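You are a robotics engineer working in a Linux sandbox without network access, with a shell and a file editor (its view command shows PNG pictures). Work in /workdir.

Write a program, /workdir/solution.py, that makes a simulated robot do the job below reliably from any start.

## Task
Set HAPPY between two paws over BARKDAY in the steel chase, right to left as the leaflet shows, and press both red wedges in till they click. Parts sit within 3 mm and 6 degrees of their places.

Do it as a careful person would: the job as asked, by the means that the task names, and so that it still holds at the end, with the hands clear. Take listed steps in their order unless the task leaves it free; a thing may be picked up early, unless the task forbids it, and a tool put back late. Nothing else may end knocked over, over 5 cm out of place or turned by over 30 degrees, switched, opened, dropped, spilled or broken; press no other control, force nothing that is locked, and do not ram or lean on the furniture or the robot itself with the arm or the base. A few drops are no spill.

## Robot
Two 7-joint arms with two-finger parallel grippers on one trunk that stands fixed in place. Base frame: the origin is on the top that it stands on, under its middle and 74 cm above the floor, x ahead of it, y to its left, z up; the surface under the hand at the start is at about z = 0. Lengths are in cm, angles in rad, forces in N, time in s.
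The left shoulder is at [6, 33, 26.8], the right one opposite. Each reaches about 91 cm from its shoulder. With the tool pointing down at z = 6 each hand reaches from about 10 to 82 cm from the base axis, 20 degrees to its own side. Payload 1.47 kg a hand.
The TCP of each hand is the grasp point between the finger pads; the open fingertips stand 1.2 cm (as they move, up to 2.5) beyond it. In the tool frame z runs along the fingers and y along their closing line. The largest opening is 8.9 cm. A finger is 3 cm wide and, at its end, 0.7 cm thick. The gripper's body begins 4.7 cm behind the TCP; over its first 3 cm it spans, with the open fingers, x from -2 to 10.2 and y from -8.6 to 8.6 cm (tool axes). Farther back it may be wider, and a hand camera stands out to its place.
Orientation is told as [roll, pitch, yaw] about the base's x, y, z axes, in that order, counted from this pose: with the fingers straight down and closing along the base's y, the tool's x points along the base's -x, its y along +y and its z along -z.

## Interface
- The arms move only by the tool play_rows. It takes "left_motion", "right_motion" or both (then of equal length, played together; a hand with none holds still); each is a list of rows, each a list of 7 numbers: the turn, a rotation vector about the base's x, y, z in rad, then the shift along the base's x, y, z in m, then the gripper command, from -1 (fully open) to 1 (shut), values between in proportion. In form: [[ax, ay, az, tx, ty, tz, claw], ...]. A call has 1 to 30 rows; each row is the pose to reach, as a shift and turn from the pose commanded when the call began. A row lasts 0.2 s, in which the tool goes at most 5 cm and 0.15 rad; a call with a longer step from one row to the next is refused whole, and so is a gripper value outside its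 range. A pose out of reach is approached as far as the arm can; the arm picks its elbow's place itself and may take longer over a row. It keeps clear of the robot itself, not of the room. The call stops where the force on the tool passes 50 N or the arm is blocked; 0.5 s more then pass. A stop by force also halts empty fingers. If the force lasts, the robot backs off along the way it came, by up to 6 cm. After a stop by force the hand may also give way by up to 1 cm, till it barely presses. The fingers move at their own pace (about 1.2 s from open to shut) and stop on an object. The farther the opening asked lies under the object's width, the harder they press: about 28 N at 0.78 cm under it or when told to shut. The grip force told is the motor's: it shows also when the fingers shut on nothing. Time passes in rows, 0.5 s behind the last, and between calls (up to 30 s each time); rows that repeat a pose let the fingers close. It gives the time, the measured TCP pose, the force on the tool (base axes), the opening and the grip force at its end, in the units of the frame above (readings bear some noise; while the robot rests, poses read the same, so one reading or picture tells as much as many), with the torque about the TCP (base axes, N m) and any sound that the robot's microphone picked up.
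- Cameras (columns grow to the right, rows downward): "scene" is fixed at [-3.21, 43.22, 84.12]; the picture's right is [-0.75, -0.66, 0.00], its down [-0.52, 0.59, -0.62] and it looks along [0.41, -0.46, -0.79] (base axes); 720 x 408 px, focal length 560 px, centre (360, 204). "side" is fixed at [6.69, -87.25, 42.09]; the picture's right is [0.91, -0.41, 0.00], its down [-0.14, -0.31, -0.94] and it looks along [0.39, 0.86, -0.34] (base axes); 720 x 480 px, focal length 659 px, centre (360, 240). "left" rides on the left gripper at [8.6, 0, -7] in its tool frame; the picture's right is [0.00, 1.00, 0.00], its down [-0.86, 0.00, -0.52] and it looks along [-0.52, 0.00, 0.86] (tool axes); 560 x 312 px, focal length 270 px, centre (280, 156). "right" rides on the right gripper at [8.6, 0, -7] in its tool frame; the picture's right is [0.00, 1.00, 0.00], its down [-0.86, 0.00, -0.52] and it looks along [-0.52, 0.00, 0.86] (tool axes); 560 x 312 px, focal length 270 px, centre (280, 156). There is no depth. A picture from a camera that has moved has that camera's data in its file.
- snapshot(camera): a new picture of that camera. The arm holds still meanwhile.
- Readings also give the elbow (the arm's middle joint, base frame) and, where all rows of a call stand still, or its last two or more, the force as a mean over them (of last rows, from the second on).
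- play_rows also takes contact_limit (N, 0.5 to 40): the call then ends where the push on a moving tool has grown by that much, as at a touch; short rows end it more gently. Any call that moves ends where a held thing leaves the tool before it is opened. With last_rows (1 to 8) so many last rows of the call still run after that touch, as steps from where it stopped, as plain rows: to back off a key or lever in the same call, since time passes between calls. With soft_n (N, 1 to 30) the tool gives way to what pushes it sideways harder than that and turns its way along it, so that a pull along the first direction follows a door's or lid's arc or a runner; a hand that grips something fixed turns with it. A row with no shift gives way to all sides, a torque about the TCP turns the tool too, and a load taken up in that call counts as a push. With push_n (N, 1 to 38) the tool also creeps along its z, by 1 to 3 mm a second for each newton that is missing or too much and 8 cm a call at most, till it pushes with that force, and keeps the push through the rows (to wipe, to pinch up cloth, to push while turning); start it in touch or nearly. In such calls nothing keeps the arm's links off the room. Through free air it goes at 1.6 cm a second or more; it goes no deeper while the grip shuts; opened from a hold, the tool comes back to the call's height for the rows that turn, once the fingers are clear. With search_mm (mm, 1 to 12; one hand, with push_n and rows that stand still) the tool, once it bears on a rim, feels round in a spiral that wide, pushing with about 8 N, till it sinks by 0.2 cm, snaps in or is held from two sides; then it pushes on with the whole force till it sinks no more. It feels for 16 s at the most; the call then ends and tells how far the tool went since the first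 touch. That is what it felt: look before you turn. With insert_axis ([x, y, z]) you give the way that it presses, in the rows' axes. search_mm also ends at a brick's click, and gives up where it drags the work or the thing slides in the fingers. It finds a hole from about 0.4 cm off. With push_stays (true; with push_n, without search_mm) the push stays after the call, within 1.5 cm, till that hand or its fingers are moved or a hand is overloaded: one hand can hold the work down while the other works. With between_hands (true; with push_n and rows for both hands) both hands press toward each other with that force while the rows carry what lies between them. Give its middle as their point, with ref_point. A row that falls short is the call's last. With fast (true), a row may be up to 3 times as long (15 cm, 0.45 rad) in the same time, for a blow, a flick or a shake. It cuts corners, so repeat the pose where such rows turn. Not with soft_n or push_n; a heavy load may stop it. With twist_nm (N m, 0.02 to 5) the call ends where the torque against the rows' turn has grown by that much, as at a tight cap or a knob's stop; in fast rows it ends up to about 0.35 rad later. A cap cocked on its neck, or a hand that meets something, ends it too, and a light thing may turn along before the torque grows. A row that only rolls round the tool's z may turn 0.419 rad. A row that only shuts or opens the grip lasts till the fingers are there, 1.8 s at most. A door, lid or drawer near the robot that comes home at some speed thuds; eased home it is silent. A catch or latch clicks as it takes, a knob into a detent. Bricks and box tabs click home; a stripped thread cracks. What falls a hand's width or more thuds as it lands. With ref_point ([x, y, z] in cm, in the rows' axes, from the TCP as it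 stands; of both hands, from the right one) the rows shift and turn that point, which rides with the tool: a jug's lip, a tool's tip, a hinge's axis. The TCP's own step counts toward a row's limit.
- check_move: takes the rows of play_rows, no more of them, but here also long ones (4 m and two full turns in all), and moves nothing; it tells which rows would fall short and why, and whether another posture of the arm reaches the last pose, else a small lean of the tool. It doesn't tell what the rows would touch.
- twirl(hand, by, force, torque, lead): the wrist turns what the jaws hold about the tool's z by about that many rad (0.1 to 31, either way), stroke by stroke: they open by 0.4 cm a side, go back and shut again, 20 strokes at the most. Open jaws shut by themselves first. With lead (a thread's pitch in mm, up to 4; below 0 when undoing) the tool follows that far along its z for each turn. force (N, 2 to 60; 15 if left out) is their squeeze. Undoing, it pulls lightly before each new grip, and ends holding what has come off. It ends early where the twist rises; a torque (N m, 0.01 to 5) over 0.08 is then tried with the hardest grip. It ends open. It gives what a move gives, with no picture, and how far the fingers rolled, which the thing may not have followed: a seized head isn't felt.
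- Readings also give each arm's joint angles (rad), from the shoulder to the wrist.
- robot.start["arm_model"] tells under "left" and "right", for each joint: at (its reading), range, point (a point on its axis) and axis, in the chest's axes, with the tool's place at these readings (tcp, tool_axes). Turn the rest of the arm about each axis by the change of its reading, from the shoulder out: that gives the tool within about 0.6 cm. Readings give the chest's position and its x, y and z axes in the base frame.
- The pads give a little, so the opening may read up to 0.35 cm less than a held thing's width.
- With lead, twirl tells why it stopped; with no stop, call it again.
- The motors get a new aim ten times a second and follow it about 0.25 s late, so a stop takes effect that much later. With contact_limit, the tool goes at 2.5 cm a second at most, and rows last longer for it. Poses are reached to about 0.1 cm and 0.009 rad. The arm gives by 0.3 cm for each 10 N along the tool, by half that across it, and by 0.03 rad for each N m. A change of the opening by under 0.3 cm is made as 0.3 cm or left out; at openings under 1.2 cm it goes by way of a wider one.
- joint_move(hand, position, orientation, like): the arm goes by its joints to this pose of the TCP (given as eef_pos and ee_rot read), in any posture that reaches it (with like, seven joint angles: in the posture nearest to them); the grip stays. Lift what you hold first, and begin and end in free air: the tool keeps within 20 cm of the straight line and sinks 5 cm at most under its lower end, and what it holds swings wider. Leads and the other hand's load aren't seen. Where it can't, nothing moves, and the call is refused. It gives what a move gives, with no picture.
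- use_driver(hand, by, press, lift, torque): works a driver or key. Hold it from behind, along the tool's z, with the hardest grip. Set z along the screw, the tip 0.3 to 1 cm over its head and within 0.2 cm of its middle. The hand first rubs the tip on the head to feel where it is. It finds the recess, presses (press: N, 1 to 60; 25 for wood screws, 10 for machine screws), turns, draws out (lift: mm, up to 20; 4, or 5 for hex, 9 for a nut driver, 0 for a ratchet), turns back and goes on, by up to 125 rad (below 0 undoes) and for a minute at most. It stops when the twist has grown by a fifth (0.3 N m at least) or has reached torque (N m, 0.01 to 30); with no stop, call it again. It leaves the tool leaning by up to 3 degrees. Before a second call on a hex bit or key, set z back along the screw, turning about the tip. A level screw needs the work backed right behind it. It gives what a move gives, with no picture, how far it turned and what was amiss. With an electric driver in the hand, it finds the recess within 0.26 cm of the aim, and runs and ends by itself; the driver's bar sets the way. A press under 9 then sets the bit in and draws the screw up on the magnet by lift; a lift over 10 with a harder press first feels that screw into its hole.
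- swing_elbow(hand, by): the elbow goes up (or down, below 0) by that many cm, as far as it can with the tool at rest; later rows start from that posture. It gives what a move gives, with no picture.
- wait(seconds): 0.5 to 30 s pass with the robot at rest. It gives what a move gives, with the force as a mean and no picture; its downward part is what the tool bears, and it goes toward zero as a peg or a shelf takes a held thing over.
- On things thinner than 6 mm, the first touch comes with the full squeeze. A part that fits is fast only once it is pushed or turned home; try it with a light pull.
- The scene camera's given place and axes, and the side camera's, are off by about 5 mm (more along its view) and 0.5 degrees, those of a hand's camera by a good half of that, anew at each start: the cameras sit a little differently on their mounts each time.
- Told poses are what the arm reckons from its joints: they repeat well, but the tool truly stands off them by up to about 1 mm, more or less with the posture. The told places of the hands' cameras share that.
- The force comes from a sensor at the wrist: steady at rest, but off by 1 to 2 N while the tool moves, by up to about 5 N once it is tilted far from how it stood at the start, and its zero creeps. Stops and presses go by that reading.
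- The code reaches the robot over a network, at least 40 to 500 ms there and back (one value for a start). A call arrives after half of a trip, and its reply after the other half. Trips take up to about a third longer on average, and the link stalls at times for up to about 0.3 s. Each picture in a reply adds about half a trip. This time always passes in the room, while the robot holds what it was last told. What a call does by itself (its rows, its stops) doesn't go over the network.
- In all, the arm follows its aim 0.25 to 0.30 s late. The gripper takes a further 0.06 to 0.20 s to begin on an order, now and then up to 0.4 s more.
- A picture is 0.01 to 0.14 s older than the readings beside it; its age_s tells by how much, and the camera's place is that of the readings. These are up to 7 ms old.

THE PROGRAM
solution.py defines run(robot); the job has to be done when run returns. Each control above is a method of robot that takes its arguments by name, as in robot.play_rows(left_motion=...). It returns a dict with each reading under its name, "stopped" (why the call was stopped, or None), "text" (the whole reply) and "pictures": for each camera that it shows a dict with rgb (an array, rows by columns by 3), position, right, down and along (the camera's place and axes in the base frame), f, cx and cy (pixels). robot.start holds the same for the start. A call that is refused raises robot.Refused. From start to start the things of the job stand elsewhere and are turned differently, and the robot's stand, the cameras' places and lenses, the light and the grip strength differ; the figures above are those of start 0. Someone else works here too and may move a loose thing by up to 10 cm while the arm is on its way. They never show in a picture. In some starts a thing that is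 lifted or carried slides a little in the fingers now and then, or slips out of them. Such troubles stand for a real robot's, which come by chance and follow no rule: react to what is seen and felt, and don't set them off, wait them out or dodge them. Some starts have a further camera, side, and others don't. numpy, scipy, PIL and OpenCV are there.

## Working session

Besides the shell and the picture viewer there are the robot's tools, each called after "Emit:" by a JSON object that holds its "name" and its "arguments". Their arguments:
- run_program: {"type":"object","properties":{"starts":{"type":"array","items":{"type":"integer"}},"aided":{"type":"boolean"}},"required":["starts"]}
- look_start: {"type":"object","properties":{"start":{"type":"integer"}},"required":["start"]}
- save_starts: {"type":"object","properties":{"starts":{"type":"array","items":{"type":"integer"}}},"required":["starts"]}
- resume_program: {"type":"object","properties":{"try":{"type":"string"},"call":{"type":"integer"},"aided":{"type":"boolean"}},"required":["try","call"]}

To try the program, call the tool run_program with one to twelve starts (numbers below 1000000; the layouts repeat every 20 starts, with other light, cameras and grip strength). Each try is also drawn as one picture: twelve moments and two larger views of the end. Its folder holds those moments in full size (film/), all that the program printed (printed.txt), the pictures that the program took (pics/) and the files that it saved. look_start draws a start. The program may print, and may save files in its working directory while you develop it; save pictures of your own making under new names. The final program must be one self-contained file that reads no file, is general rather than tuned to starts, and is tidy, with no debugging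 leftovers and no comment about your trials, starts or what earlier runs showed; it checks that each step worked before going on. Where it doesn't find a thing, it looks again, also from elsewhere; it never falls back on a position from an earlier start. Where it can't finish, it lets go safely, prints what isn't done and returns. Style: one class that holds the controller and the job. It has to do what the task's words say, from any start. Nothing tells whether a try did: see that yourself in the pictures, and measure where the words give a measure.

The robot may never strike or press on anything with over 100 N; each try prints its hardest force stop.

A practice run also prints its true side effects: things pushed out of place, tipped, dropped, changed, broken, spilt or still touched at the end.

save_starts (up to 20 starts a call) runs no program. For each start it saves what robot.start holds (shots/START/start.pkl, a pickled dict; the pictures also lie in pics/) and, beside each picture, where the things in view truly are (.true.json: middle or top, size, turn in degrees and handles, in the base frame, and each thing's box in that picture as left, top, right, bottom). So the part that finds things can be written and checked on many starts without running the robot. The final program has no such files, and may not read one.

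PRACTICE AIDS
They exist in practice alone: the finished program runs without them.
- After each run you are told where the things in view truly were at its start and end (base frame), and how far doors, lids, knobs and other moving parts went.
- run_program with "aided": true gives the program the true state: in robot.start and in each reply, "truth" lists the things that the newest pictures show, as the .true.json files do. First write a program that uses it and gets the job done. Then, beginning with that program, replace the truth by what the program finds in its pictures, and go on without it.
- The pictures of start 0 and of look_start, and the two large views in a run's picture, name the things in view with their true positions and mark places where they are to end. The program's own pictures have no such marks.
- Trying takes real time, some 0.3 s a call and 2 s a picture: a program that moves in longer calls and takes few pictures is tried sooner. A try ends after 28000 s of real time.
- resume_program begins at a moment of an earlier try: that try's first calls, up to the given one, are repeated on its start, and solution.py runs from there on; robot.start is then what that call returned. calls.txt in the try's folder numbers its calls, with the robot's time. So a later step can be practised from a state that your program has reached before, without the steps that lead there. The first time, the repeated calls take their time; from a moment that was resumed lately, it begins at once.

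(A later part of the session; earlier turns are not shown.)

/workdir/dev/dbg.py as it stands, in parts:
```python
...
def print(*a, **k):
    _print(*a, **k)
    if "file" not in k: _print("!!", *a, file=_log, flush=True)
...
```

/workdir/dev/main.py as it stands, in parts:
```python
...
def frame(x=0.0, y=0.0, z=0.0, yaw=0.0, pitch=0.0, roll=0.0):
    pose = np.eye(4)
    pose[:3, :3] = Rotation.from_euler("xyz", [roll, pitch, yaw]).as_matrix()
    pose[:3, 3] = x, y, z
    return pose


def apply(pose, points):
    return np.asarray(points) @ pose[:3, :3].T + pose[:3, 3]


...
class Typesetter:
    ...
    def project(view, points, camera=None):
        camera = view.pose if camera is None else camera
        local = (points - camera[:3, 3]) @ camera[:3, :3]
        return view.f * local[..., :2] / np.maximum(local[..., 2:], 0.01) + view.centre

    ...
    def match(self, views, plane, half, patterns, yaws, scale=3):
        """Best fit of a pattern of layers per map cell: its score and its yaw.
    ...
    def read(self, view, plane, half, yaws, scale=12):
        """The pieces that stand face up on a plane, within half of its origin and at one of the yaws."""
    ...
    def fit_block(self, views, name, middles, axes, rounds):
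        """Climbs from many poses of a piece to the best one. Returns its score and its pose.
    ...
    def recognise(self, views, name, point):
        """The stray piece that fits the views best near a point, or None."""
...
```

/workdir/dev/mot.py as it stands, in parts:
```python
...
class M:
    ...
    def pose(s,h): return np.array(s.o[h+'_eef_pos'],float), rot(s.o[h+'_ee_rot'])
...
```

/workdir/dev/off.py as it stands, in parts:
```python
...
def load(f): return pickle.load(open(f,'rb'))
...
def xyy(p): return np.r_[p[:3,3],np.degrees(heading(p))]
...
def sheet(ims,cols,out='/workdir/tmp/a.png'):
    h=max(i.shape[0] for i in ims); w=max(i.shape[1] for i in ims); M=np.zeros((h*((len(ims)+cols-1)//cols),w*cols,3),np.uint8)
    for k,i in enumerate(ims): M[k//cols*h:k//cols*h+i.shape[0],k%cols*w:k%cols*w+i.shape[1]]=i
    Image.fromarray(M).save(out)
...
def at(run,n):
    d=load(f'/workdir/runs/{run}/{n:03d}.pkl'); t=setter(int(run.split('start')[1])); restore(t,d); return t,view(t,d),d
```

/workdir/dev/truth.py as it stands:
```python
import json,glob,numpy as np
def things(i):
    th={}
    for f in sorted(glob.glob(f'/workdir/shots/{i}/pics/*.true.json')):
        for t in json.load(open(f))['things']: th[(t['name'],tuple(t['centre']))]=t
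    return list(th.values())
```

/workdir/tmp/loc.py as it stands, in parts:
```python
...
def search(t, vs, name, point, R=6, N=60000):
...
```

Emit:
{"name": "run_program", "arguments": {"starts": [0,3,5,12,13,17], "aided": true}}

```text
start 0: the program ran to its end; ended at 2063 s after 941 calls; force stops 0; side effects: none; picture: runs/020_start0/film.png
truly, at the start (base frame, cm): steel type chase middle [37.1, -5.5, 0.9], turned 79.0 degrees; paw print type middle [36.2, 15.2, 3.6], turned -92.0 degrees; letter h type middle [43.0, -39.8, 3.6], turned -69.0 degrees; letter a type middle [36.0, 11.0, 3.6], turned -92.0 degrees; letter p type middle [30.3, 19.7, 3.6], turned -92.0 degrees; letter p type middle [38.4, -28.0, 3.6], turned -69.0 degrees; letter y type middle [36.7, 27.8, 3.6], turned -92.0 degrees; paw print type middle [31.3, -26.3, 3.6], turned -69.0 degrees; letter b type middle [36.3, 19.4, 3.6], turned -92.0 degrees; letter a type middle [30.0, 11.3, 3.6], turned -92.0 degrees; letter r type middle [34.4, -34.1, 3.6], turned -69.0 degrees; letter k type middle [30.7, 28.1, 3.6], turned -92.0 degrees; letter d type middle [36.9, -24.1, 3.6], turned -69.0 degrees; letter a type middle [41.5, -35.8, 3.6], turned -69.0 degrees; letter y type middle [35.9, -38.0, 3.6], turned -69.0 degrees; red locking wedge middle [30.2, 15.5, 3.5], turned -92.0 degrees
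truly, at the end (base frame, cm): steel type chase middle [37.1, -5.5, 0.9], turned 79.0 degrees; paw print type middle [36.1, 1.8, 1.9], turned 79.0 degrees; letter h type middle [35.6, -0.3, 1.9], turned 79.0 degrees; letter a type middle [35.2, -2.4, 1.9], turned 79.0 degrees; letter p type middle [34.8, -4.5, 1.9], turned 79.0 degrees; letter p type middle [34.5, -6.3, 1.9], turned 79.0 degrees; letter y type middle [34.1, -8.3, 1.9], turned 79.0 degrees; paw print type middle [33.8, -10.5, 1.9], turned 79.0 degrees; letter b type middle [40.8, 1.1, 1.9], turned 79.0 degrees; letter a type middle [40.4, -1.0, 1.9], turned 79.0 degrees; letter r type middle [40.0, -3.0, 1.9], turned 79.0 degrees; letter k type middle [39.6, -5.1, 1.9], turned 79.0 degrees; letter d type middle [39.2, -7.2, 1.9], turned 79.0 degrees; letter a type middle [38.8, -9.3, 1.9], turned 79.0 degrees; letter y type middle [38.5, -11.5, 1.9], turned 79.0 degrees; red locking wedge middle [33.4, -12.4, 1.8], turned 79.0 degrees
Setback: TEST DROP of Y at [35.  9.]
Setback: TEST DROP of paw at [ 33. -15.]
Setback: TEST DROP of A at [ 41. -26.]
Setback: TEST DROP of wedge at [ 39. -15.]

start 3: the program ran to its end; ended at 2570 s after 1207 calls; force stops 0; side effects: none; picture: runs/020_start3/film.png
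truly, at the start (base frame, cm): steel type chase middle [26.9, -3.4, 0.9], turned -90.0 degrees; paw print type middle [26.2, 19.6, 3.6], turned -126.0 degrees; letter h type middle [25.3, -41.4, 3.6], turned -106.0 degrees; letter a type middle [23.7, 16.2, 3.6], turned -126.0 degrees; letter p type middle [23.9, 26.5, 3.6], turned -126.0 degrees; letter p type middle [28.6, -29.3, 3.6], turned -106.0 degrees; letter y type middle [33.7, 29.7, 3.6], turned -126.0 degrees; paw print type middle [24.0, -23.6, 3.6], turned -106.0 degrees; letter b type middle [28.7, 22.9, 3.6], turned -126.0 degrees; letter a type middle [18.9, 19.7, 3.6], turned -126.0 degrees; letter r type middle [21.7, -31.7, 3.6], turned -106.0 degrees; letter k type middle [28.9, 33.3, 3.6], turned -126.0 degrees; letter d type middle [29.8, -25.2, 3.6], turned -106.0 degrees; letter a type middle [26.4, -37.4, 3.6], turned -106.0 degrees; letter y type middle [20.6, -35.8, 3.6], turned -106.0 degrees; red locking wedge middle [21.4, 23.1, 3.5], turned -126.0 degrees
truly, at the end (base frame, cm): steel type chase middle [27.0, -3.5, 0.9], turned -90.0 degrees; paw print type middle [29.4, -10.5, 1.9], turned -90.0 degrees; letter h type middle [29.3, -8.3, 1.9], turned -90.0 degrees; letter a type middle [29.3, -6.2, 1.9], turned -90.0 degrees; letter p type middle [29.3, -4.1, 1.9], turned -90.0 degrees; letter p type middle [29.3, -2.2, 1.9], turned -90.0 degrees; letter y type middle [29.4, -0.2, 1.9], turned -90.0 degrees; paw print type middle [29.4, 2.0, 1.9], turned -90.0 degrees; letter b type middle [24.5, -10.6, 1.9], turned -90.0 degrees; letter a type middle [24.5, -8.5, 1.9], turned -90.0 degrees; letter r type middle [24.6, -6.4, 1.9], turned -90.0 degrees; letter k type middle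 [24.6, -4.3, 1.9], turned -90.0 degrees; letter d type middle [24.5, -2.2, 1.9], turned -90.0 degrees; letter a type middle [24.5, 0.0, 1.9], turned -90.0 degrees; letter y type middle [24.6, 2.1, 1.9], turned -90.0 degrees; red locking wedge middle [29.4, 4.0, 1.8], turned -91.0 degrees
Setback: TEST DROP of P at [29. -0.]
Setback: the fingers met something over the P
Setback: TEST DROP of A at [25. -0.]
Setback: TEST DROP of A at [28. -5.]
Setback: TEST DROP of wedge at [25. -6.]
Setback: the wedge is not seen in its place

start 5: the program ran to its end; ended at 5195 s after 2541 calls; force stops 0; side effects: none; picture: runs/020_start5/film.png
truly, at the start (base frame, cm): steel type chase middle [31.9, -13.9, 0.9], turned 53.0 degrees; paw print type middle [31.6, 9.7, 3.6], turned -91.0 degrees; letter h type middle [38.1, -49.8, 3.6], turned -92.0 degrees; letter a type middle [31.5, 5.5, 3.6], turned -91.0 degrees; letter p type middle [25.7, 14.0, 3.6], turned -91.0 degrees; letter p type middle [38.5, -37.2, 3.6], turned -92.0 degrees; letter y type middle [31.8, 22.3, 3.6], turned -91.0 degrees; paw print type middle [32.6, -32.9, 3.6], turned -92.0 degrees; letter b type middle [31.7, 13.9, 3.6], turned -91.0 degrees; letter a type middle [25.5, 5.6, 3.6], turned -91.0 degrees; letter r type middle [32.4, -41.3, 3.6], turned -92.0 degrees; letter k type middle [25.8, 22.4, 3.6], turned -91.0 degrees; letter d type middle [38.6, -33.0, 3.6], turned -92.0 degrees; letter a type middle [38.3, -45.6, 3.6], turned -92.0 degrees; letter y type middle [32.3, -45.5, 3.6], turned -92.0 degrees; red locking wedge middle [25.6, 9.8, 3.5], turned -91.0 degrees
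truly, at the end (base frame, cm): steel type chase middle [31.9, -13.9, 0.9], turned 53.0 degrees; paw print type middle [34.2, -6.9, 1.9], turned 53.0 degrees; letter h type middle [32.9, -8.6, 1.9], turned 53.0 degrees; letter a type middle [31.6, -10.3, 1.9], turned 53.0 degrees; letter p type middle [30.3, -11.9, 1.9], turned 53.0 degrees; letter p type middle [29.2, -13.4, 1.9], turned 53.0 degrees; letter y type middle [28.0, -15.0, 1.9], turned 53.0 degrees; paw print type middle [26.6, -16.8, 1.9], turned 53.0 degrees; letter b type middle [38.1, -9.6, 1.9], turned 53.0 degrees; letter a type middle [36.8, -11.3, 1.9], turned 53.0 degrees; letter r type middle [35.6, -13.0, 1.9], turned 53.0 degrees; letter k type middle [34.3, -14.7, 1.9], turned 53.0 degrees; letter d type middle [33.0, -16.3, 1.9], turned 53.0 degrees; letter a type middle [31.7, -18.1, 1.9], turned 53.0 degrees; letter y type middle [30.4, -19.8, 1.9], turned 53.0 degrees; red locking wedge middle [25.5, -18.4, 1.8], turned 53.0 degrees
Setback: TEST DROP of P at [30. -4.]
Setback: TEST DROP of R at [ 34. -25.]
Setback: TEST DROP of D at [ 37. -25.]
Setback: TEST DROP of wedge at [ 36. -13.]
Setback: a wedge did not click
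Setback: a wedge did not click
Setback: a wedge did not click
Setback: a wedge did not click
Setback: a wedge did not click
Setback: a wedge did not click
Setback: a wedge did not click
Setback: a wedge did not click
Setback: a wedge did not click
Setback: a wedge did not click
Setback: a wedge did not click
Setback: a wedge did not click
Setback: a wedge did not click
Setback: a wedge did not click
Setback: a wedge did not click
Setback: a wedge did not click
Setback: a wedge did not click
Setback: a wedge did not click
Not done: the wedge in line 2

start 12: the program ran to its end; ended at 5848 s after 2507 calls; force stops 0; side effects: none; picture: runs/020_start12/film.png
truly, at the start (base frame, cm): steel type chase middle [20.4, -15.9, 0.9], turned -85.0 degrees; paw print type middle [20.1, 9.5, 3.6], turned -94.0 degrees; letter h type middle [24.2, -47.7, 3.6], turned -90.0 degrees; letter a type middle [19.8, 5.3, 3.6], turned -94.0 degrees; letter p type middle [14.4, 14.1, 3.6], turned -94.0 degrees; letter p type middle [24.3, -35.1, 3.6], turned -90.0 degrees; letter y type middle [21.0, 22.0, 3.6], turned -94.0 degrees; paw print type middle [18.4, -30.9, 3.6], turned -90.0 degrees; letter b type middle [20.4, 13.7, 3.6], turned -94.0 degrees; letter a type middle [13.8, 5.7, 3.6], turned -94.0 degrees; letter r type middle [18.3, -39.3, 3.6], turned -90.0 degrees; letter k type middle [15.0, 22.5, 3.6], turned -94.0 degrees; letter d type middle [24.4, -30.9, 3.6], turned -90.0 degrees; letter a type middle [24.3, -43.5, 3.6], turned -90.0 degrees; letter y type middle [18.3, -43.5, 3.6], turned -90.0 degrees; red locking wedge middle [14.1, 9.9, 3.5], turned -94.0 degrees
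truly, at the end (base frame, cm): steel type chase middle [20.4, -15.9, 0.9], turned -85.0 degrees; paw print type middle [23.4, -22.7, 1.9], turned -85.0 degrees; letter h type middle [23.2, -20.5, 1.9], turned -85.0 degrees; letter a type middle [23.0, -18.4, 1.9], turned -85.0 degrees; letter p type middle [22.8, -16.3, 1.9], turned -85.0 degrees; letter p type middle [22.7, -14.5, 1.9], turned -85.0 degrees; letter y type middle [22.5, -12.5, 1.9], turned -85.0 degrees; paw print type middle [22.2, -10.2, 1.9], turned -85.0 degrees; letter b type middle [18.7, -23.3, 1.9], turned -85.0 degrees; letter a type middle [18.4, -21.2, 1.9], turned -85.0 degrees; letter r type middle [18.3, -19.1, 1.9], turned -85.0 degrees; letter k type middle [17.7, -16.7, 2.3], turned -86.0 degrees; letter d type middle [24.3, -30.9, 3.6], turned -90.0 degrees; letter a type middle [24.2, -43.5, 3.6], turned -90.0 degrees; letter y type middle [18.2, -43.5, 3.6], turned -90.0 degrees; red locking wedge middle [14.1, 9.9, 3.5], turned -94.0 degrees
Setback: TEST DROP of P at [19. -0.]
Setback: TEST DROP of R at [ 18. -19.]
Setback: the H is no longer between the fingers
Setback: the fingers met something over the R
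Setback: the fingers met something over the R
Setback: the fingers met something over the R
Setback: the fingers met something over the R
Setback: TEST DROP of K at [ 18. -19.]
Setback: no K lies where the fingers can take it
Setback: no K lies where the fingers can take it
Setback: no K lies where the fingers can take it
Setback: no K lies where the fingers can take it
Setback: no K lies where the fingers can take it
Setback: no K lies where the fingers can take it
Setback: no K lies where the fingers can take it
Setback: no K lies where the fingers can take it
Setback: no K lies where the fingers can take it
Setback: no K lies where the fingers can take it
Setback: no K lies where the fingers can take it
Setback: no K lies where the fingers can take it
Setback: no K lies where the fingers can take it
Setback: no K lies where the fingers can take it
Not done: the K in line 2
Not done: the D in line 2
Not done: the A in line 2
Not done: the Y in line 2
Not done: the wedge in line 1
Not done: the wedge in line 2

start 13: the program ran to its end; ended at 1853 s after 996 calls; force stops 0; side effects: none; picture: runs/020_start13/film.png
truly, at the start (base frame, cm): steel type chase middle [27.8, -20.3, 0.9], turned -81.0 degrees; paw print type middle [25.0, 6.4, 3.6], turned -56.0 degrees; letter h type middle [31.4, -55.3, 3.6], turned -72.0 degrees; letter a type middle [27.4, 3.0, 3.6], turned -56.0 degrees; letter p type middle [17.7, 6.5, 3.6], turned -56.0 degrees; letter p type middle [27.6, -43.4, 3.6], turned -72.0 degrees; letter y type middle [17.9, 16.8, 3.6], turned -56.0 degrees; paw print type middle [20.5, -41.2, 3.6], turned -72.0 degrees; letter b type middle [22.6, 9.9, 3.6], turned -56.0 degrees; letter a type middle [22.5, -0.4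, 3.6], turned -56.0 degrees; letter r type middle [23.1, -49.2, 3.6], turned -72.0 degrees; letter k type middle [12.9, 13.4, 3.6], turned -56.0 degrees; letter d type middle [26.3, -39.4, 3.6], turned -72.0 degrees; letter a type middle [30.1, -51.3, 3.6], turned -72.0 degrees; letter y type middle [24.4, -53.2, 3.6], turned -72.0 degrees; red locking wedge middle [20.1, 3.0, 3.5], turned -56.0 degrees
truly, at the end (base frame, cm): steel type chase middle [27.8, -20.3, 0.9], turned -81.0 degrees; paw print type middle [31.4, -26.8, 1.9], turned -81.0 degrees; letter h type middle [31.0, -24.6, 1.9], turned -81.0 degrees; letter a type middle [30.6, -22.5, 1.9], turned -81.0 degrees; letter p type middle [30.3, -20.5, 1.9], turned -81.0 degrees; letter p type middle [30.0, -18.6, 1.9], turned -81.0 degrees; letter y type middle [29.7, -16.6, 1.9], turned -81.0 degrees; paw print type middle [29.3, -14.5, 1.9], turned -81.0 degrees; letter b type middle [26.6, -27.7, 1.9], turned -81.0 degrees; letter a type middle [26.3, -25.7, 1.9], turned -81.0 degrees; letter r type middle [25.9, -23.6, 1.9], turned -81.0 degrees; letter k type middle [25.6, -21.5, 1.9], turned -81.0 degrees; letter d type middle [25.3, -19.4, 1.9], turned -81.0 degrees; letter a type middle [24.9, -17.3, 1.9], turned -81.0 degrees; letter y type middle [24.6, -15.1, 1.9], turned -81.0 degrees; red locking wedge middle [29.0, -12.5, 1.8], turned -81.0 degrees
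Setback: TEST DROP of P at [ 30. -27.]
Setback: TEST DROP of paw at [ 31. -23.]
Setback: TEST DROP of D at [ 27. -21.]
Setback: TEST DROP of wedge at [ 29. -30.]

start 17: the program ran to its end; ended at 7013 s after 3434 calls; force stops 0; side effects: none; picture: runs/020_start17/film.png
truly, at the start (base frame, cm): steel type chase middle [31.5, -17.3, 0.9], turned -99.0 degrees; paw print type middle [33.1, 3.6, 3.6], turned -113.0 degrees; letter h type middle [33.4, -54.1, 3.6], turned -103.0 degrees; letter a type middle [31.4, -0.3, 3.6], turned -113.0 degrees; letter p type middle [29.2, 9.8, 3.6], turned -113.0 degrees; letter p type middle [36.2, -41.8, 3.6], turned -103.0 degrees; letter y type middle [38.1, 15.1, 3.6], turned -113.0 degrees; paw print type middle [31.3, -36.4, 3.6], turned -103.0 degrees; letter b type middle [34.7, 7.4, 3.6], turned -113.0 degrees; letter a type middle [25.9, 2.1, 3.6], turned -113.0 degrees; letter r type middle [29.4, -44.6, 3.6], turned -103.0 degrees; letter k type middle [32.6, 17.5, 3.6], turned -113.0 degrees; letter d type middle [37.1, -37.7, 3.6], turned -103.0 degrees; letter a type middle [34.4, -50.0, 3.6], turned -103.0 degrees; letter y type middle [28.5, -48.7, 3.6], turned -103.0 degrees; red locking wedge middle [27.6, 6.0, 3.5], turned -113.0 degrees
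truly, at the end (base frame, cm): steel type chase middle [31.5, -17.3, 0.9], turned -99.0 degrees; paw print type middle [32.8, -24.6, 1.9], turned -99.0 degrees; letter h type middle [33.1, -22.4, 1.9], turned -99.0 degrees; letter a type middle [33.4, -20.3, 1.9], turned -99.0 degrees; letter p type middle [33.8, -18.3, 1.9], turned -99.0 degrees; letter p type middle [34.1, -16.4, 1.9], turned -99.0 degrees; letter y type middle [34.3, -14.4, 1.9], turned -99.0 degrees; paw print type middle [34.7, -12.2, 1.9], turned -99.0 degrees; letter b type middle [28.0, -24.0, 1.9], turned -99.0 degrees; letter a type middle [28.3, -21.9, 1.9], turned -99.0 degrees; letter r type middle [28.7, -19.8, 1.9], turned -99.0 degrees; letter k type middle [29.0, -17.8, 1.9], turned -99.0 degrees; letter d type middle [29.3, -15.7, 1.9], turned -99.0 degrees; letter a type middle [29.6, -13.5, 1.9], turned -99.0 degrees; letter y type middle [29.7, -17.3, 4.2], turned -95.0 degrees; red locking wedge middle [27.5, 6.0, 3.5], turned -114.0 degrees
Setback: TEST DROP of P at [ 34. -13.]
Setback: the P is no longer between the fingers
Setback: TEST DROP of A at [ 29. -13.]
Setback: TEST DROP of Y at [ 30. -11.]
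Setback: no K lies where the fingers can take it
Setback: no K lies where the fingers can take it
Setback: the K is not to be found
Setback: no K lies where the fingers can take it
Setback: no K lies where the fingers can take it
Setback: no K lies where the fingers can take it
Setback: no K lies where the fingers can take it
Setback: no K lies where the fingers can take it
Setback: no K lies where the fingers can take it
Setback: no K lies where the fingers can take it
Setback: no K lies where the fingers can take it
Setback: the K is not to be found
Setback: no K lies where the fingers can take it
Setback: no K lies where the fingers can take it
Setback: no K lies where the fingers can take it
Setback: no K lies where the fingers can take it
Setback: no K lies where the fingers can take it
Setback: no K lies where the fingers can take it
Not done: the K in line 2
Not done: the D in line 2
Not done: the Y in line 2
Not done: the wedge in line 1
Not done: the wedge in line 2
```

```bash
cd /workdir; for s in 0 3 5 13; do echo "=== $s"; grep -n '^!!\|== SEEK\|heard.*snap' runs/020_start$s/log.txt | head -24 | cut -c1-190; done
```

```text
=== 0
240:!! Setback: TEST DROP of Y at [35.  9.]
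292:== SEEK Y at [35.44  9.06  2.  ] 5 views -> ('Y', 0.93, array([ 34.34,  13.71,   4.25, 176.95]), 'up', array([-0.,  0.,  1.]), True)
353:!! Setback: TEST DROP of paw at [ 33. -15.]
414:== SEEK paw at [ 33.09 -15.14   2.  ] 5 views -> ('paw', 0.79, array([ 31.08, -16.63,   1.15,  41.63]), 'up', array([ 1.,  0., -0.]), False)
446:== SEEK paw at [24. -6.  2.] 5 views -> ('paw', 0.91, array([24.21, -5.98,  1.16, 41.1 ]), 'up', array([ 0., -0.,  1.]), True)
629:!! Setback: TEST DROP of A at [ 41. -26.]
700:== SEEK A at [ 40.92 -25.81   2.  ] 5 views -> ('A', 0.85, array([ 46.23, -30.14,   1.1 , 123.15]), 'up', array([-1., -0., -0.]), False)
727:== SEEK A at [24. -7.  2.] 5 views -> ('A', 0.92, array([ 24.37,  -7.57,   1.17, 123.19]), 'up', array([-0.,  0.,  1.]), True)
846:#770 1677.0 r compose>lock>press [ 33.4  -12.69   5.22] [-0.01  0.    2.95] F [-0.9, -1.1, 18.4] op 0.0 j3 0.1  heard: snap
869:!! Setback: TEST DROP of wedge at [ 39. -15.]
940:== SEEK wedge at [ 39.17 -14.57   2.  ] 5 views -> ('wedge', 0.83, array([ 34.77, -18.62,   0.7 ,  -9.96]), 'up', array([ 1., -0.,  0.]), False)
967:== SEEK wedge at [24. -6.  2.] 5 views -> ('wedge', 0.95, array([24.14, -6.15,  1.05, -9.91]), 'up', array([-0., -0.,  1.]), True)
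1003:#932 2045.3 l fill>insert>press [ 37.93 -14.21   4.4 ] [ 0.01 -0.01 -1.76] F [-0.3, -1.2, 18.1] op 2.52 j3 0.6  heard: snap
=== 3
232:!! Setback: TEST DROP of P at [29. -0.]
282:== SEEK P at [29.3  -0.36  2.  ] 5 views -> None
294:== SEEK P at [28.52 -5.62  3.82] 5 views -> None
306:== SEEK P at [ 29.41 -10.62   4.08] 5 views -> None
319:== SEEK P at [ 37.97 -10.21   1.15] 5 views -> ('P', 0.92, array([  39.19,  -11.16,    1.17, -101.57]), 'up', array([-0.,  0.,  1.]), True)
338:!! Setback: the fingers met something over the P
401:== SEEK P at [ 39.21 -11.13   2.  ] 5 views -> ('P', 0.89, array([  39.19,  -11.17,    1.17, -101.47]), 'up', array([0., 0., 1.]), True)
515:!! Setback: TEST DROP of A at [25. -0.]
585:== SEEK A at [24.48 -0.34  2.  ] 5 views -> ('A', 0.78, array([ 24.71,  -0.26,   1.89, 179.99]), 'up', array([ 1., -0., -0.]), False)
614:== SEEK A at [35. 14.  2.] 5 views -> ('A', 0.93, array([ 34.56,  14.01,   1.16, 179.96]), 'up', array([ 0., -0.,  1.]), True)
766:!! Setback: TEST DROP of A at [28. -5.]
836:== SEEK A at [28.24 -5.56  2.  ] 5 views -> ('A', 0.93, array([  32.28,  -11.9 ,    2.99, -102.64]), 'up', array([-0., -0.,  1.]), True)
955:#884 1852.1 r fill>insert>press [29.39  4.89  4.38] [ 0.01  0.   -1.58] F [-1.6, 1.1, 22.3] op 2.52 j3 0.7  heard: snap
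1000:!! Setback: TEST DROP of wedge at [25. -6.]
1072:== SEEK wedge at [24.59 -6.55  2.  ] 5 views -> ('wedge', 0.64, array([ 26.81,  -9.7 ,   3.48, 139.17]), 'up', array([-0.51, -0.52, -0.68]), False)
1102:== SEEK wedge at [35. 14.  2.] 5 views -> ('wedge', 0.79, array([34.84, 14.11,  1.26, 65.88]), 'up', array([ 0., -1.,  0.]), False)
1133:== SEEK wedge at [35. 14.  2.] 5 views -> ('wedge', 0.98, array([35.27, 14.07,  1.05, 31.73]), 'up', array([-0.,  0.,  1.]), True)
1182:!! Setback: the wedge is not seen in its place
1254:#1197 2549.3 r compose>lock>press [24.67  4.24  5.25] [ 0.   -0.01 -0.01] F [-1.7, -3.3, 21.2] op 0.0 j3 1.0  heard: snap
=== 5
173:!! Setback: TEST DROP of P at [30. -4.]
222:== SEEK P at [30.39 -4.37  2.  ] 5 views -> ('P', 0.89, array([30.38, -1.24,  1.17,  3.46]), 'up', array([ 0., -0.,  1.]), True)
392:!! Setback: TEST DROP of R at [ 34. -25.]
453:== SEEK R at [ 34.06 -25.06   2.  ] 5 views -> ('R', 0.89, array([ 31.68, -26.11,   1.16, 166.01]), 'up', array([0., 0., 1.]), True)
539:!! Setback: TEST DROP of D at [ 37. -25.]
611:== SEEK D at [ 37.32 -24.52   2.  ] 5 views -> ('D', 0.9, array([ 37.62, -27.82,   1.16, -40.48]), 'up', array([ 0., -0.,  1.]), True)
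766:#672 1348.0 r compose>lock>press [ 25.25 -18.53   5.26] [-0.01  0.    2.49] F [-1.5, -1.7, 23.0] op 0.0 j3 0.7  heard: snap
789:!! Setback: TEST DROP of wedge at [ 36. -13.]
861:== SEEK wedge at [ 35.58 -12.93   2.  ] 5 views -> ('wedge', 0.95, array([ 39.97, -15.11,   1.05, -93.68]), 'up', array([0., 0., 1.]), True)
962:!! Setback: a wedge did not click
1057:!! Setback: a wedge did not click
1143:!! Setback: a wedge did not click
1236:!! Setback: a wedge did not click
1322:!! Setback: a wedge did not click
1416:!! Setback: a wedge did not click
1503:!! Setback: a wedge did not click
1596:!! Setback: a wedge did not click
1682:!! Setback: a wedge did not click
1776:!! Setback: a wedge did not click
1863:!! Setback: a wedge did not click
1956:!! Setback: a wedge did not click
2041:!! Setback: a wedge did not click
2134:!! Setback: a wedge did not click
2220:!! Setback: a wedge did not click
=== 13
197:!! Setback: TEST DROP of P at [ 30. -27.]
248:== SEEK P at [ 29.99 -27.16   2.  ] 5 views -> ('P', 0.77, array([ 28.34, -31.91,   1.26, -53.23]), 'up', array([-0.,  1., -0.]), False)
273:== SEEK P at [35. -3.  2.] 5 views -> ('P', 0.82, array([ 35.01,  -3.07,   1.26, 125.74]), 'up', array([-0., -1.,  0.]), False)
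305:== SEEK P at [35. -3.  2.] 5 views -> ('P', 0.87, array([ 35.28,  -2.84,   1.17, -54.18]), 'up', array([0., 0., 1.]), True)
392:!! Setback: TEST DROP of paw at [ 31. -23.]
453:== SEEK paw at [ 30.71 -22.9    2.  ] 5 views -> ('paw', 0.9, array([ 37.6 , -28.78,   1.17,   0.86]), 'up', array([0., 0., 1.]), True)
610:!! Setback: TEST DROP of D at [ 27. -21.]
681:== SEEK D at [ 26.71 -21.32   2.  ] 5 views -> ('D', 0.71, array([ 28.87, -26.15,   3.48, -79.63]), 'up', array([-0.01,  0.77,  0.64]), False)
712:== SEEK D at [35. -3.  2.] 5 views -> ('D', 0.9, array([ 35.09,  -3.04,   1.16, -44.21]), 'up', array([-0.,  0.,  1.]), True)
821:#741 1377.3 r fill>insert>press [ 28.84 -11.72   4.38] [ 0.01  0.01 -1.41] F [-4.6, 7.2, 25.1] op 2.53 j3 0.1  heard: snap
847:!! Setback: TEST DROP of wedge at [ 29. -30.]
921:== SEEK wedge at [ 28.76 -30.02   2.  ] 5 views -> None
933:== SEEK wedge at [ 34.53 -42.72   1.63] 5 views -> ('wedge', 0.78, array([  34.48,  -44.33,    0.7 , -118.  ]), 'up', array([-1., -0., -0.]), False)
959:== SEEK wedge at [ 34. -35.   2.] 5 views -> ('wedge', 0.8, array([ 34.12, -35.01,   0.7 ,  60.85]), 'up', array([ 1., -0.,  0.]), False)
986:== SEEK wedge at [35. -3.  2.] 5 views -> ('wedge', 0.99, array([35.07, -2.94,  1.05, 60.99]), 'up', array([ 0., -0.,  1.]), True)
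1059:#986 1832.1 l compose>lock>press [ 24.3  -12.99   5.22] [-0.01 -0.    0.16] F [-1.3, 1.1, 19.4] op 0.0 j3 1.3  heard: snap
```

```bash
cd /workdir && sed -n 878,962p runs/020_start5/log.txt | cut -c1-170 | grep -v "   read\|   chase\|CHECK"; echo; sed -n 712,752p runs/020_start5/log.txt | grep "press\|sink\|release\|spot"| cut -c1-170
```

```text
   feed left 0.0
#790 1597.3 l fetch>pick>set_opening [ 40.96 -15.33   3.94] [ 0.    0.2  -0.06] F [0.6, -0.1, -0.2] op 1.32 j3 0.4 
#791 1599.5 l fill>fetch>pick [ 41.04 -15.27  10.54] [ 0.    0.2  -0.05] F [0.4, 0.1, -0.4] op 1.32 j3 0.4 
#793 1601.7 l fill>put_down>travel [ 41.9  -23.02  10.54] [ 0.    0.2  -0.06] F [0.3, 0.5, -0.4] op 1.32 j3 0.4 
#794 1603.1 l compose>fill>put_down [ 41.87 -23.08   7.4 ] [-0.01  0.2  -0.07] F [0.2, -0.1, -0.4] op 1.32 j3 0.4 
#795 1607.9 l fill>put_down>feed [ 41.89 -23.07   3.94] [-0.01  0.2  -0.07] F [0.6, 0.1, 0.1] op 1.32 j3 0.4 TOUCH
   feed left 0.46
#796 1609.3 l put_down>release>set_opening [ 41.88 -23.07   3.93] [-0.01  0.2  -0.07] F [0.5, 0.2, -0.3] op 2.4 j3 0.4 
#797 1611.3 l fill>put_down>release [ 41.91 -23.09  10.49] [-0.01  0.2  -0.07] F [0.7, -0.2, 0.0] op 2.4 j3 0.4 
#799 1617.5 l use>park>travel [32.9  24.97 29.32] [-0.    0.04  2.42] F [0.3, 0.2, -0.5] op 2.4 j3 0.2 
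#800 1620.3 l use>park>travel [30.67 36.71 34.02] [-0.    0.   -2.99] F [0.4, 0.2, -0.5] op 2.4 j3 0.1 
#802 1625.1 r compose>fill>fetch [ 41.07 -21.97  10.47] [-0.    0.01 -1.63] F [0.1, -0.7, 0.6] op 3.48 j3 -0.0 
== PLAN wedge ('right', 1, 1) from [ 41.   -23.     1.05 -93.68] up [-0. -0.  1.] [36.72  4.35 -0.    0.  ] goal None
#803 PIC 131 right fill>fetch>pick
   spot [-0.08 -0.09 -0.   -1.56]
#804 1627.3 r fill>fetch>pick [ 41.   -21.98   5.87] [ 0.    0.   -1.66] F [0.0, -0.9, 0.4] op 3.48 j3 0.0 
#805 1630.5 r fetch>pick>feed [ 40.98 -22.01   3.62] [ 0.    0.   -1.66] F [0.0, -0.7, 0.6] op 3.48 j3 0.0 
   feed left 0.0
#806 1631.9 r fetch>pick>set_opening [ 40.99 -22.01   3.64] [ 0.    0.   -1.66] F [0.1, -0.8, 1.0] op 2.52 j3 0.0 
#807 1634.1 r fill>fetch>pick [ 41.02 -22.02  10.51] [ 0.    0.   -1.66] F [0.2, -0.6, 0.2] op 2.52 j3 0.0 
#809 1640.3 r fill>insert>travel [ 32.07 -22.01  10.49] [0.   0.   1.96] F [0.4, -0.9, 0.4] op 2.52 j3 0.4 
#810 1643.3 r fill>insert>travel [ 28.61 -21.98  10.45] [0.   0.   0.92] F [0.1, -0.6, 0.3] op 2.52 j3 0.6 
#811 PIC 132 right compose>fill>insert
#812 1645.3 r compose>fill>insert [ 28.35 -22.27   7.57] [0.   0.   0.92] F [0.0, -0.6, 0.6] op 2.52 j3 0.7 
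#813 1648.1 r fill>insert>feed [ 28.32 -22.29   5.76] [0.   0.   0.92] F [0.1, -0.5, 0.4] op 2.52 j3 0.7 
   feed left 0.0
#814 1650.6 r fill>insert>feed [ 28.67 -21.87   5.65] [0.   0.   0.91] F [-0.9, -1.8, 0.6] op 2.52 j3 0.7 TOUCH
   feed left 0.46
#815 1652.4 r insert>sink>feed [ 28.72 -21.91   5.08] [-0.    0.01  0.91] F [-0.2, -2.5, -0.3] op 2.52 j3 0.7 TOUCH
#816 1653.7 r insert>sink>feed [ 28.72 -21.91   5.09] [-0.    0.01  0.91] F [-0.5, -2.4, -0.1] op 2.52 j3 0.7 
#817 1655.8 r insert>sink>feed [ 28.75 -21.92   4.34] [0.   0.   0.92] F [-0.9, -1.8, 1.1] op 2.52 j3 0.7 TOUCH
   feed left 0.37
#818 1656.9 r fill>insert>press [ 28.76 -21.92   4.34] [0.   0.   0.92] F [-1.9, -2.2, 3.9] op 2.52 j3 0.7 
#819 1658.1 r fill>insert>press [ 28.78 -21.9    4.34] [-0.    0.    0.92] F [-4.0, -3.5, 9.6] op 2.52 j3 0.7 
#820 1659.3 r fill>insert>press [ 28.79 -21.9    4.33] [-0.   -0.    0.92] F [-1.4, -1.3, 9.7] op 2.52 j3 0.7 
#821 1660.5 r fill>insert>press [ 28.8  -21.89   4.33] [-0.   -0.    0.92] F [-3.3, -2.8, 15.6] op 2.52 j3 0.7 
#822 1661.7 r fill>insert>press [ 28.8  -21.89   4.32] [-0.   -0.01  0.92] F [-3.1, -3.9, 19.1] op 2.52 j3 0.7 
#823 1662.9 r fill>insert>press [ 28.79 -21.9    4.31] [-0.   -0.01  0.92] F [-4.4, -2.9, 24.5] op 2.52 j3 0.7 
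#824 1664.1 r fill>insert>press [ 28.79 -21.9    4.3 ] [-0.01 -0.01  0.92] F [-3.4, -3.8, 26.6] op 2.52 j3 0.7 
#825 1665.3 r fill>insert>press [ 28.78 -21.9    4.29] [-0.01 -0.02  0.91] F [-2.6, -4.5, 28.5] op 2.52 j3 0.7 
#826 1666.5 r fill>insert>press [ 28.76 -21.93   4.28] [-0.01 -0.02  0.92] F [-2.2, -2.6, 30.2] op 2.52 j3 0.7 
#827 1667.6 r fill>insert>press [ 28.77 -21.93   4.27] [-0.   -0.02  0.92] F [-4.2, -0.6, 33.5] op 2.52 j3 0.7 
#828 1668.8 r fill>insert>press [ 28.76 -21.93   4.27] [-0.01 -0.02  0.92] F [-1.9, -4.6, 36.0] op 2.52 j3 0.7 
#829 1670.0 r fill>insert>press [ 28.76 -21.93   4.27] [-0.01 -0.02  0.92] F [-1.1, -2.2, 37.9] op 2.52 j3 0.7 
#830 1671.2 r fill>insert>press [ 28.77 -21.93   4.27] [-0.   -0.02  0.92] F [-2.5, -3.2, 41.1] op 2.52 j3 0.7 
#831 1672.3 r fill>insert>press [ 28.77 -21.93   4.27] [-0.   -0.02  0.92] F [-1.8, -0.5, 42.4] op 2.52 j3 0.7 
#832 1673.5 r fill>insert>press [ 28.77 -21.93   4.27] [-0.   -0.02  0.92] F [-2.3, -5.2, 46.7] op 2.52 j3 0.7 
#833 1675.7 r fill>insert>press [ 28.74 -21.95   4.35] [-0.    0.    0.91] F [-0.1, -1.9, 0.0] op 2.52 j3 0.7 
#834 1677.1 r insert>release>set_opening [ 28.75 -21.94   4.36] [-0.    0.    0.91] F [0.2, -0.7, 0.3] op 3.52 j3 0.7 
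#835 1679.1 r fill>insert>release [ 28.7  -21.92  10.48] [-0.    0.    0.92] F [0.2, -0.5, 0.3] op 3.52 j3 0.6 
#836 PIC 133 right compose>fill>insert
   spot [-0.25  0.    0.   -0.76]
#838 1684.6 r proof_read>find_chase>view_of [ 27.18 -10.16  16.77] [0.   0.31 2.48] F [0.2, -0.5, 0.6] op 3.52 j3 0.7 
#839 PIC 134 right proof_read>find_chase>view_of
   proof True [(0.04, -0.09), (0.03, -0.0), (0.0, 0.02), (0.05, -0.01), (-0.01, -0.02), (0.01, -0.02), (0.02, -0.01), (0.05, 0.0), (0.06, 0.02), (-0.04, -0.0), (-0.02, -0
#841 1687.8 r compose>lock>travel [ 29.06 -21.43  10.48] [0.   0.   2.49] F [0.2, -0.7, 0.9] op 0.0 j3 0.3 
#842 1689.2 r compose>lock [ 29.03 -21.49   6.44] [0.   0.   2.49] F [0.1, -0.5, 0.5] op 0.0 j3 0.3 
#843 1691.5 r compose>lock>feed [ 29.03 -21.48   5.27] [0.   0.   2.49] F [-0.2, -0.8, 2.1] op 0.0 j3 0.3 TOUCH
   feed left 0.42
#844 1692.7 r compose>lock>press [ 29.05 -21.47   5.26] [0.   0.   2.49] F [-0.3, -1.1, 3.4] op 0.0 j3 0.3 
#845 1693.9 r compose>lock>press [ 29.06 -21.46   5.26] [0.   0.   2.49] F [-3.2, -2.2, 9.8] op 0.0 j3 0.3 
#846 1695.0 r compose>lock>press [ 29.05 -21.47   5.25] [0.   0.   2.49] F [-2.2, -3.6, 11.7] op 0.0 j3 0.3 
#847 1696.2 r compose>lock>press [ 29.05 -21.47   5.25] [-0.    0.    2.49] F [-3.2, -2.0, 16.0] op 0.0 j3 0.3 
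#848 1697.4 r compose>lock>press [ 29.04 -21.48   5.24] [-0.01  0.01  2.49] F [-2.1, -3.2, 18.1] op 0.0 j3 0.3 
#849 1698.6 r compose>lock>press [ 29.04 -21.48   5.24] [-0.01  0.01  2.49] F [-3.0, -1.7, 22.4] op 0.0 j3 0.3 
#850 1699.8 r compose>lock>press [ 29.03 -21.49   5.23] [-0.01  0.01  2.49] F [-2.9, 0.5, 24.1] op 0.0 j3 0.3 
#851 1701.0 r compose>lock>press [ 29.03 -21.49   5.23] [-0.01  0.01  2.49] F [-1.7, -4.2, 29.3] op 0.0 j3 0.3 
#852 1702.3 r compose>lock>press [ 29.02 -21.49   5.23] [-0.02  0.01  2.49] F [-1.3, -2.3, 30.7] op 0.0 j3 0.3 
#853 1703.5 r compose>lock>press [ 29.02 -21.49   5.23] [-0.02  0.01  2.49] F [-2.7, -2.9, 33.8] op 0.0 j3 0.3 
#854 1704.7 r compose>lock>press [ 29.02 -21.5    5.22] [-0.02  0.01  2.49] F [-2.4, -0.3, 35.2] op 0.0 j3 0.3 
#855 1705.9 r compose>lock>press [ 29.01 -21.5    5.22] [-0.02  0.01  2.49] F [0.0, -0.8, 33.9] op 0.0 j3 0.3 
#856 1707.1 r compose>lock>press [ 29.01 -21.5    5.22] [-0.02  0.01  2.49] F [-1.1, -1.5, 36.9] op 0.0 j3 0.3 
#857 1708.3 r compose>lock>press [ 29.01 -21.5    5.22] [-0.02  0.01  2.49] F [-2.2, -2.3, 40.1] op 0.0 j3 0.3 
#858 1709.5 r compose>lock>press [ 29.01 -21.5    5.22] [-0.03  0.01  2.49] F [-1.2, -3.4, 41.7] op 0.0 j3 0.3 
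#859 1710.6 r compose>lock>press [ 29.04 -21.51   5.19] [-0.03  0.01  2.49] F [-1.3, -1.3, 43.2] op 0.0 j3 0.3 
#860 1711.8 r compose>lock>press [ 29.04 -21.51   5.19] [-0.03  0.01  2.49] F [-2.5, -1.9, 46.4] op 0.0 j3 0.3 
#861 1714.2 r compose>lock>press [ 29.08 -21.46   5.24] [0.   0.   2.49] F [0.1, -0.5, 1.2] op 0.0 j3 0.3 
#862 1716.0 r compose>lock>rise [ 29.06 -21.43  10.53] [0.   0.   2.49] F [0.2, -0.7, 0.2] op 0.0 j3 0.3 
#863 1717.6 r compose>lock>set_opening [ 29.06 -21.42  10.53] [0.   0.   2.49] F [0.1, -0.5, 0.2] op 4.0 j3 0.3 
!! Setback: a wedge did not click

   spot [-0.05 -0.08  0.    0.15]
#637 1301.5 r insert>sink>feed [ 25.01 -18.89   4.5 ] [-0.   -0.01 -2.22] F [-0.5, -1.5, 0.6] op 2.52 j3 0.3 TOUCH
#638 1302.6 r fill>insert>press [ 25.02 -18.87   4.49] [ 0.   -0.01 -2.22] F [0.2, -4.7, 3.8] op 2.52 j3 0.3 
#639 1303.8 r fill>insert>press [ 25.09 -18.89   4.48] [-0.01 -0.   -2.22] F [-3.6, -1.6, 9.4] op 2.52 j3 0.3 
#640 1305.0 r fill>insert>press [ 25.06 -18.92   4.36] [-0.   -0.   -2.22] F [-0.4, -5.5, 9.9] op 2.52 j3 0.3 
#641 1306.2 r fill>insert>press [ 25.08 -18.91   4.36] [-0.   -0.   -2.22] F [-5.4, -3.7, 16.6] op 2.52 j3 0.3 
#642 1307.3 r fill>insert>press [ 25.09 -18.91   4.36] [-0.    0.   -2.22] F [-4.4, -0.5, 16.2] op 2.52 j3 0.3 
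#643 1308.5 r fill>insert>press [ 25.09 -18.9    4.35] [ 0.    0.   -2.22] F [-2.3, -2.4, 18.1] op 2.52 j3 0.3 
#644 1309.7 r fill>insert>press [ 25.09 -18.9    4.34] [ 0.    0.01 -2.22] F [-2.1, -4.6, 23.9] op 2.52 j3 0.3 
#645 1310.9 r fill>insert>press [ 25.08 -18.9    4.34] [ 0.    0.01 -2.22] F [-1.6, -3.0, 25.3] op 2.52 j3 0.3 
#646 1312.0 r fill>insert>press [ 25.08 -18.9    4.32] [ 0.    0.01 -2.22] F [-3.8, -5.4, 31.7] op 2.52 j3 0.3 
#647 1313.3 r fill>insert>press [ 25.07 -18.91   4.31] [ 0.    0.02 -2.22] F [-1.0, -4.6, 32.0] op 2.52 j3 0.3 
#648 1314.4 r fill>insert>press [ 25.07 -18.91   4.29] [ 0.    0.02 -2.22] F [-3.6, -2.8, 34.8] op 2.52 j3 0.3 
#649 1315.6 r fill>insert>press [ 25.07 -18.91   4.28] [ 0.    0.02 -2.22] F [-2.2, -0.2, 32.9] op 2.52 j3 0.3 
#650 1316.8 r fill>insert>press [ 25.07 -18.91   4.27] [ 0.    0.02 -2.22] F [-1.9, -4.3, 36.7] op 2.52 j3 0.3 
#651 1318.0 r fill>insert>press [ 25.07 -18.91   4.27] [ 0.    0.02 -2.22] F [-1.3, -2.2, 38.2] op 2.52 j3 0.3 
#652 1319.2 r fill>insert>press [ 25.07 -18.91   4.27] [ 0.    0.02 -2.22] F [-2.3, -3.5, 41.7] op 2.52 j3 0.3 
#653 1320.4 r fill>insert>press [ 25.07 -18.91   4.27] [ 0.    0.02 -2.22] F [-1.2, -1.5, 42.5] op 2.52 j3 0.3 
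#654 1321.7 r fill>insert>press [ 25.07 -18.91   4.26] [ 0.    0.02 -2.22] F [-3.0, -2.0, 46.7] op 2.52 j3 0.3 
#655 1324.1 r fill>insert>press [ 24.93 -19.01   4.42] [-0.   -0.01 -2.22] F [-0.7, -4.3, 1.5] op 2.52 j3 0.3 
#656 1325.9 r insert>release>set_opening [ 24.93 -19.02   4.42] [-0.   -0.01 -2.22] F [0.2, -0.4, 0.5] op 3.52 j3 0.3 
#657 1327.7 r fill>insert>release [ 25.01 -18.89  10.49] [-0.    0.   -2.22] F [0.2, -0.4, 0.3] op 3.52 j3 0.3 
   spot [-0.18  0.04  0.    0.17]
```

```bash
cd /workdir && export PYTHONPATH=dev:$PYTHONPATH && sed -n 845,861p runs/020_start5/log.txt | grep "PIC\|SEEK" | cut -c1-100; python - <<'E'
from off import *
ims=[]
for n in (125,126,127,128,129,131,133,134):
    t,v,d=at('020_start5',n)
    p=np.array([39.97,-15.11,1.05]) if n<131 else np.array([41,-23,1.05]) if n==131 else apply(t.chase,[-7.4,-2.4,1.8])
    u=t.project(v,p).astype(int)
    im=np.pad(v.rgb,((60,60),(60,60),(0,0)))[u[1]+15:u[1]+105,u[0]+15:u[0]+105]
    ims.append(cv2.resize(np.clip(im*1.4,0,255).astype(np.uint8),None,fx=3,fy=3,interpolation=cv2.INTER_CUBIC))
sheet(ims,4)
for n in range(100,112):
    d=load(f'runs/020_start5/{n:03d}.pkl')
    for t in d['truth'] or []:
        if 'wedge' in t['name']: print(n,d['who'][-20:],t['centre'],t['yaw'],t['tilt'],t['foot_top_z'])
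E
```

```text
#764 PIC 124 right hunt>views_round>view_of
#767 PIC 125 right hunt>views_round>view_of
#770 PIC 126 right hunt>views_round>view_of
#773 PIC 127 right hunt>views_round>view_of
#776 PIC 128 right hunt>views_round>view_of
== SEEK wedge at [ 35.58 -12.93   2.  ] 5 views -> ('wedge', 0.95, array([ 39.97, -15.11,   1.05, -9
100 fill>fetch>pick [25.6, 9.8, 3.5] -91.0 0 [2.4, 4.5]
101 compose>fill>insert [25.6, 9.8, 3.5] -91.0 0 [2.4, 4.5]
102 compose>fill>insert [25.6, 9.8, 3.5] -91.0 0 [2.4, 4.5]
103 fill>fetch>pick [25.6, 9.8, 3.5] -91.0 0 [2.4, 4.5]
104 compose>fill>insert [25.6, 9.8, 3.5] -91.0 0 [2.4, 4.5]
105 compose>fill>insert [25.6, 9.8, 3.5] -91.0 0 [2.4, 4.5]
106 d>find_chase>view_of [25.6, 9.8, 3.5] -91.0 0 [2.4, 4.5]
107 fill>fetch>pick [25.6, 9.8, 3.5] -91.0 0 [2.4, 4.5]
108 compose>fill>insert [32.3, -9.3, 7.9] 52.0 0 [6.9, 9.0]
109 compose>fill>insert [25.4, -18.4, 1.9] 53.0 0 [0.8, 2.9]
110 d>find_chase>view_of [25.4, -18.4, 1.9] 53.0 0 [0.8, 2.9]
111 d>find_chase>view_of [25.4, -18.4, 1.8] 53.0 0 [0.7, 2.8]
```

View /workdir/tmp/a.png

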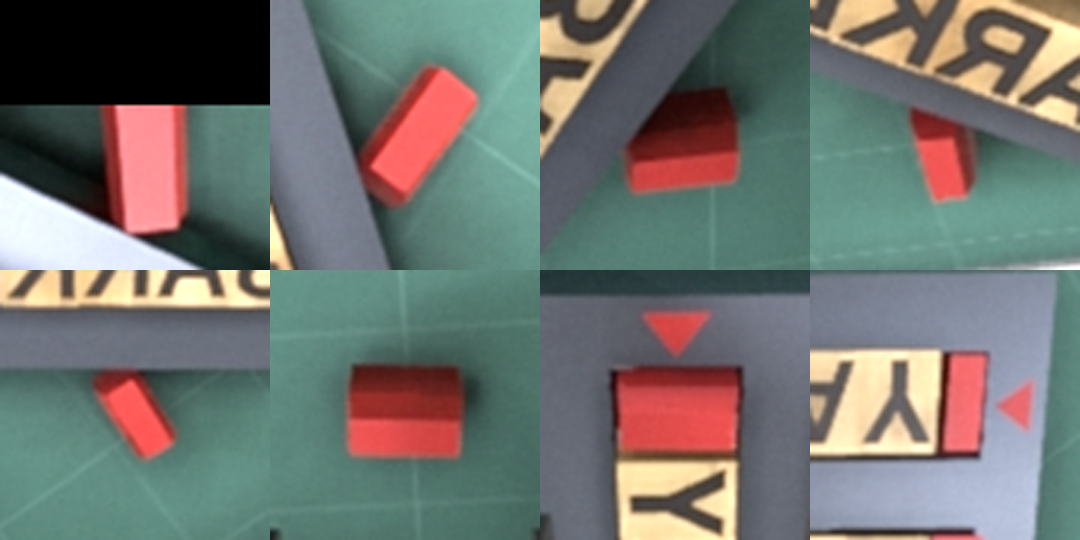

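```bash
cd /workdir && export PYTHONPATH=dev:$PYTHONPATH && cat > tmp/w1.py <<'E'
from off import *
import re
def seeks(run):
    L=open(f'/workdir/runs/{run}/log.txt').read().split('\n'); pics=[]
    for l in L:
        m=re.search(r'PIC (\d+) .*views_round',l)
        if m: pics.append(int(m[1]))
        if l.startswith('== SEEK'):
            m=re.match(r'== SEEK (\w+) at \[(.*?)\] (\d+) views',l); yield m[1],np.array(m[2].split(),float),pics[-int(m[3]):],l; pics=[]
def views_of(run,pics):
    vs=[]
    for n in pics:
        t,v,d=at(run,n); vs.append(v)
    return t,vs,d
if __name__=='__main__':
  for run in ['020_start5','020_start0','020_start3','020_start13','019_start22','019_start23']:
    for name,p,pics,l in seeks(run):
        if name!='wedge' or 'None' in l: continue
        t,vs,d=views_of(run,pics)
        q=t.recognise(vs,name,p)
        if q is None: print(run,pics,'None'); continue
        out=[]
        for k,f in enumerate((frame(),frame(roll=np.pi),frame(roll=np.pi/2),frame(roll=-np.pi/2))):
            P=(q.pose@f)[None]
            out.append(t.fit_block(vs,name,P[:,:3,3],P[:,:3,:3],((1.0,1,0.04),(0.7,1,0.02)))[0])
        print(run,pics[0],xyy(q.pose),q.pose[2,:3],q.upright,np.array(out))
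E
python tmp/w1.py
```

```text
020_start5 124 [ 39.97 -15.11   1.05 -93.65] [-0. -0.  1.] True [0.63 0.68 0.46 0.42]
020_start0 133 [ 34.77 -18.63   0.7   -9.89] [ 1. -0. -0.] False [0.83 0.69 0.5  0.49]
020_start0 138 [ 24.14  -6.15   1.05 170.11] [-0. -0.  1.] True [0.85 0.55 0.51 0.5 ]
020_start3 165 [ 26.81  -9.69   3.51 -44.4 ] [ 0.49  0.55 -0.67] False [0.64 0.52 0.33 0.4 ]
020_start3 170 [34.86 14.12  1.26 66.54] [-0. -1. -0.] False [0.8  0.53 0.54 0.39]
020_start3 175 [  35.24   14.09    1.05 -148.22] [-0.  0.  1.] True [0.86 0.58 0.49 0.49]
020_start13 143 [  34.47  -44.31    0.7  -117.86] [-1.  0. -0.] False [0.78 0.69 0.44 0.45]
020_start13 148 [  34.12  -35.01    0.7  -118.94] [-1. -0. -0.] False [0.8  0.69 0.47 0.44]
020_start13 153 [  35.01   -2.91    1.05 -118.96] [-0.  0.  1.] True [0.83 0.53 0.5  0.51]
019_start22 94 [ 41.11 -17.68   1.98 173.08] [ 0.28 -0.02  0.96] False [0.69 0.51 0.41 0.32]
019_start22 99 [ 30.92 -27.11   1.05  -6.5 ] [-0.  0.  1.] True [0.86 0.56 0.48 0.47]
019_start23 96 [ 29.42   4.28   1.83 -90.67] [0.46 0.06 0.89] False [0.71 0.57 0.34 0.43]
019_start23 101 [34.92 12.9   1.05 91.28] [-0.  0.  1.] True [0.88 0.6  0.53 0.51]
```

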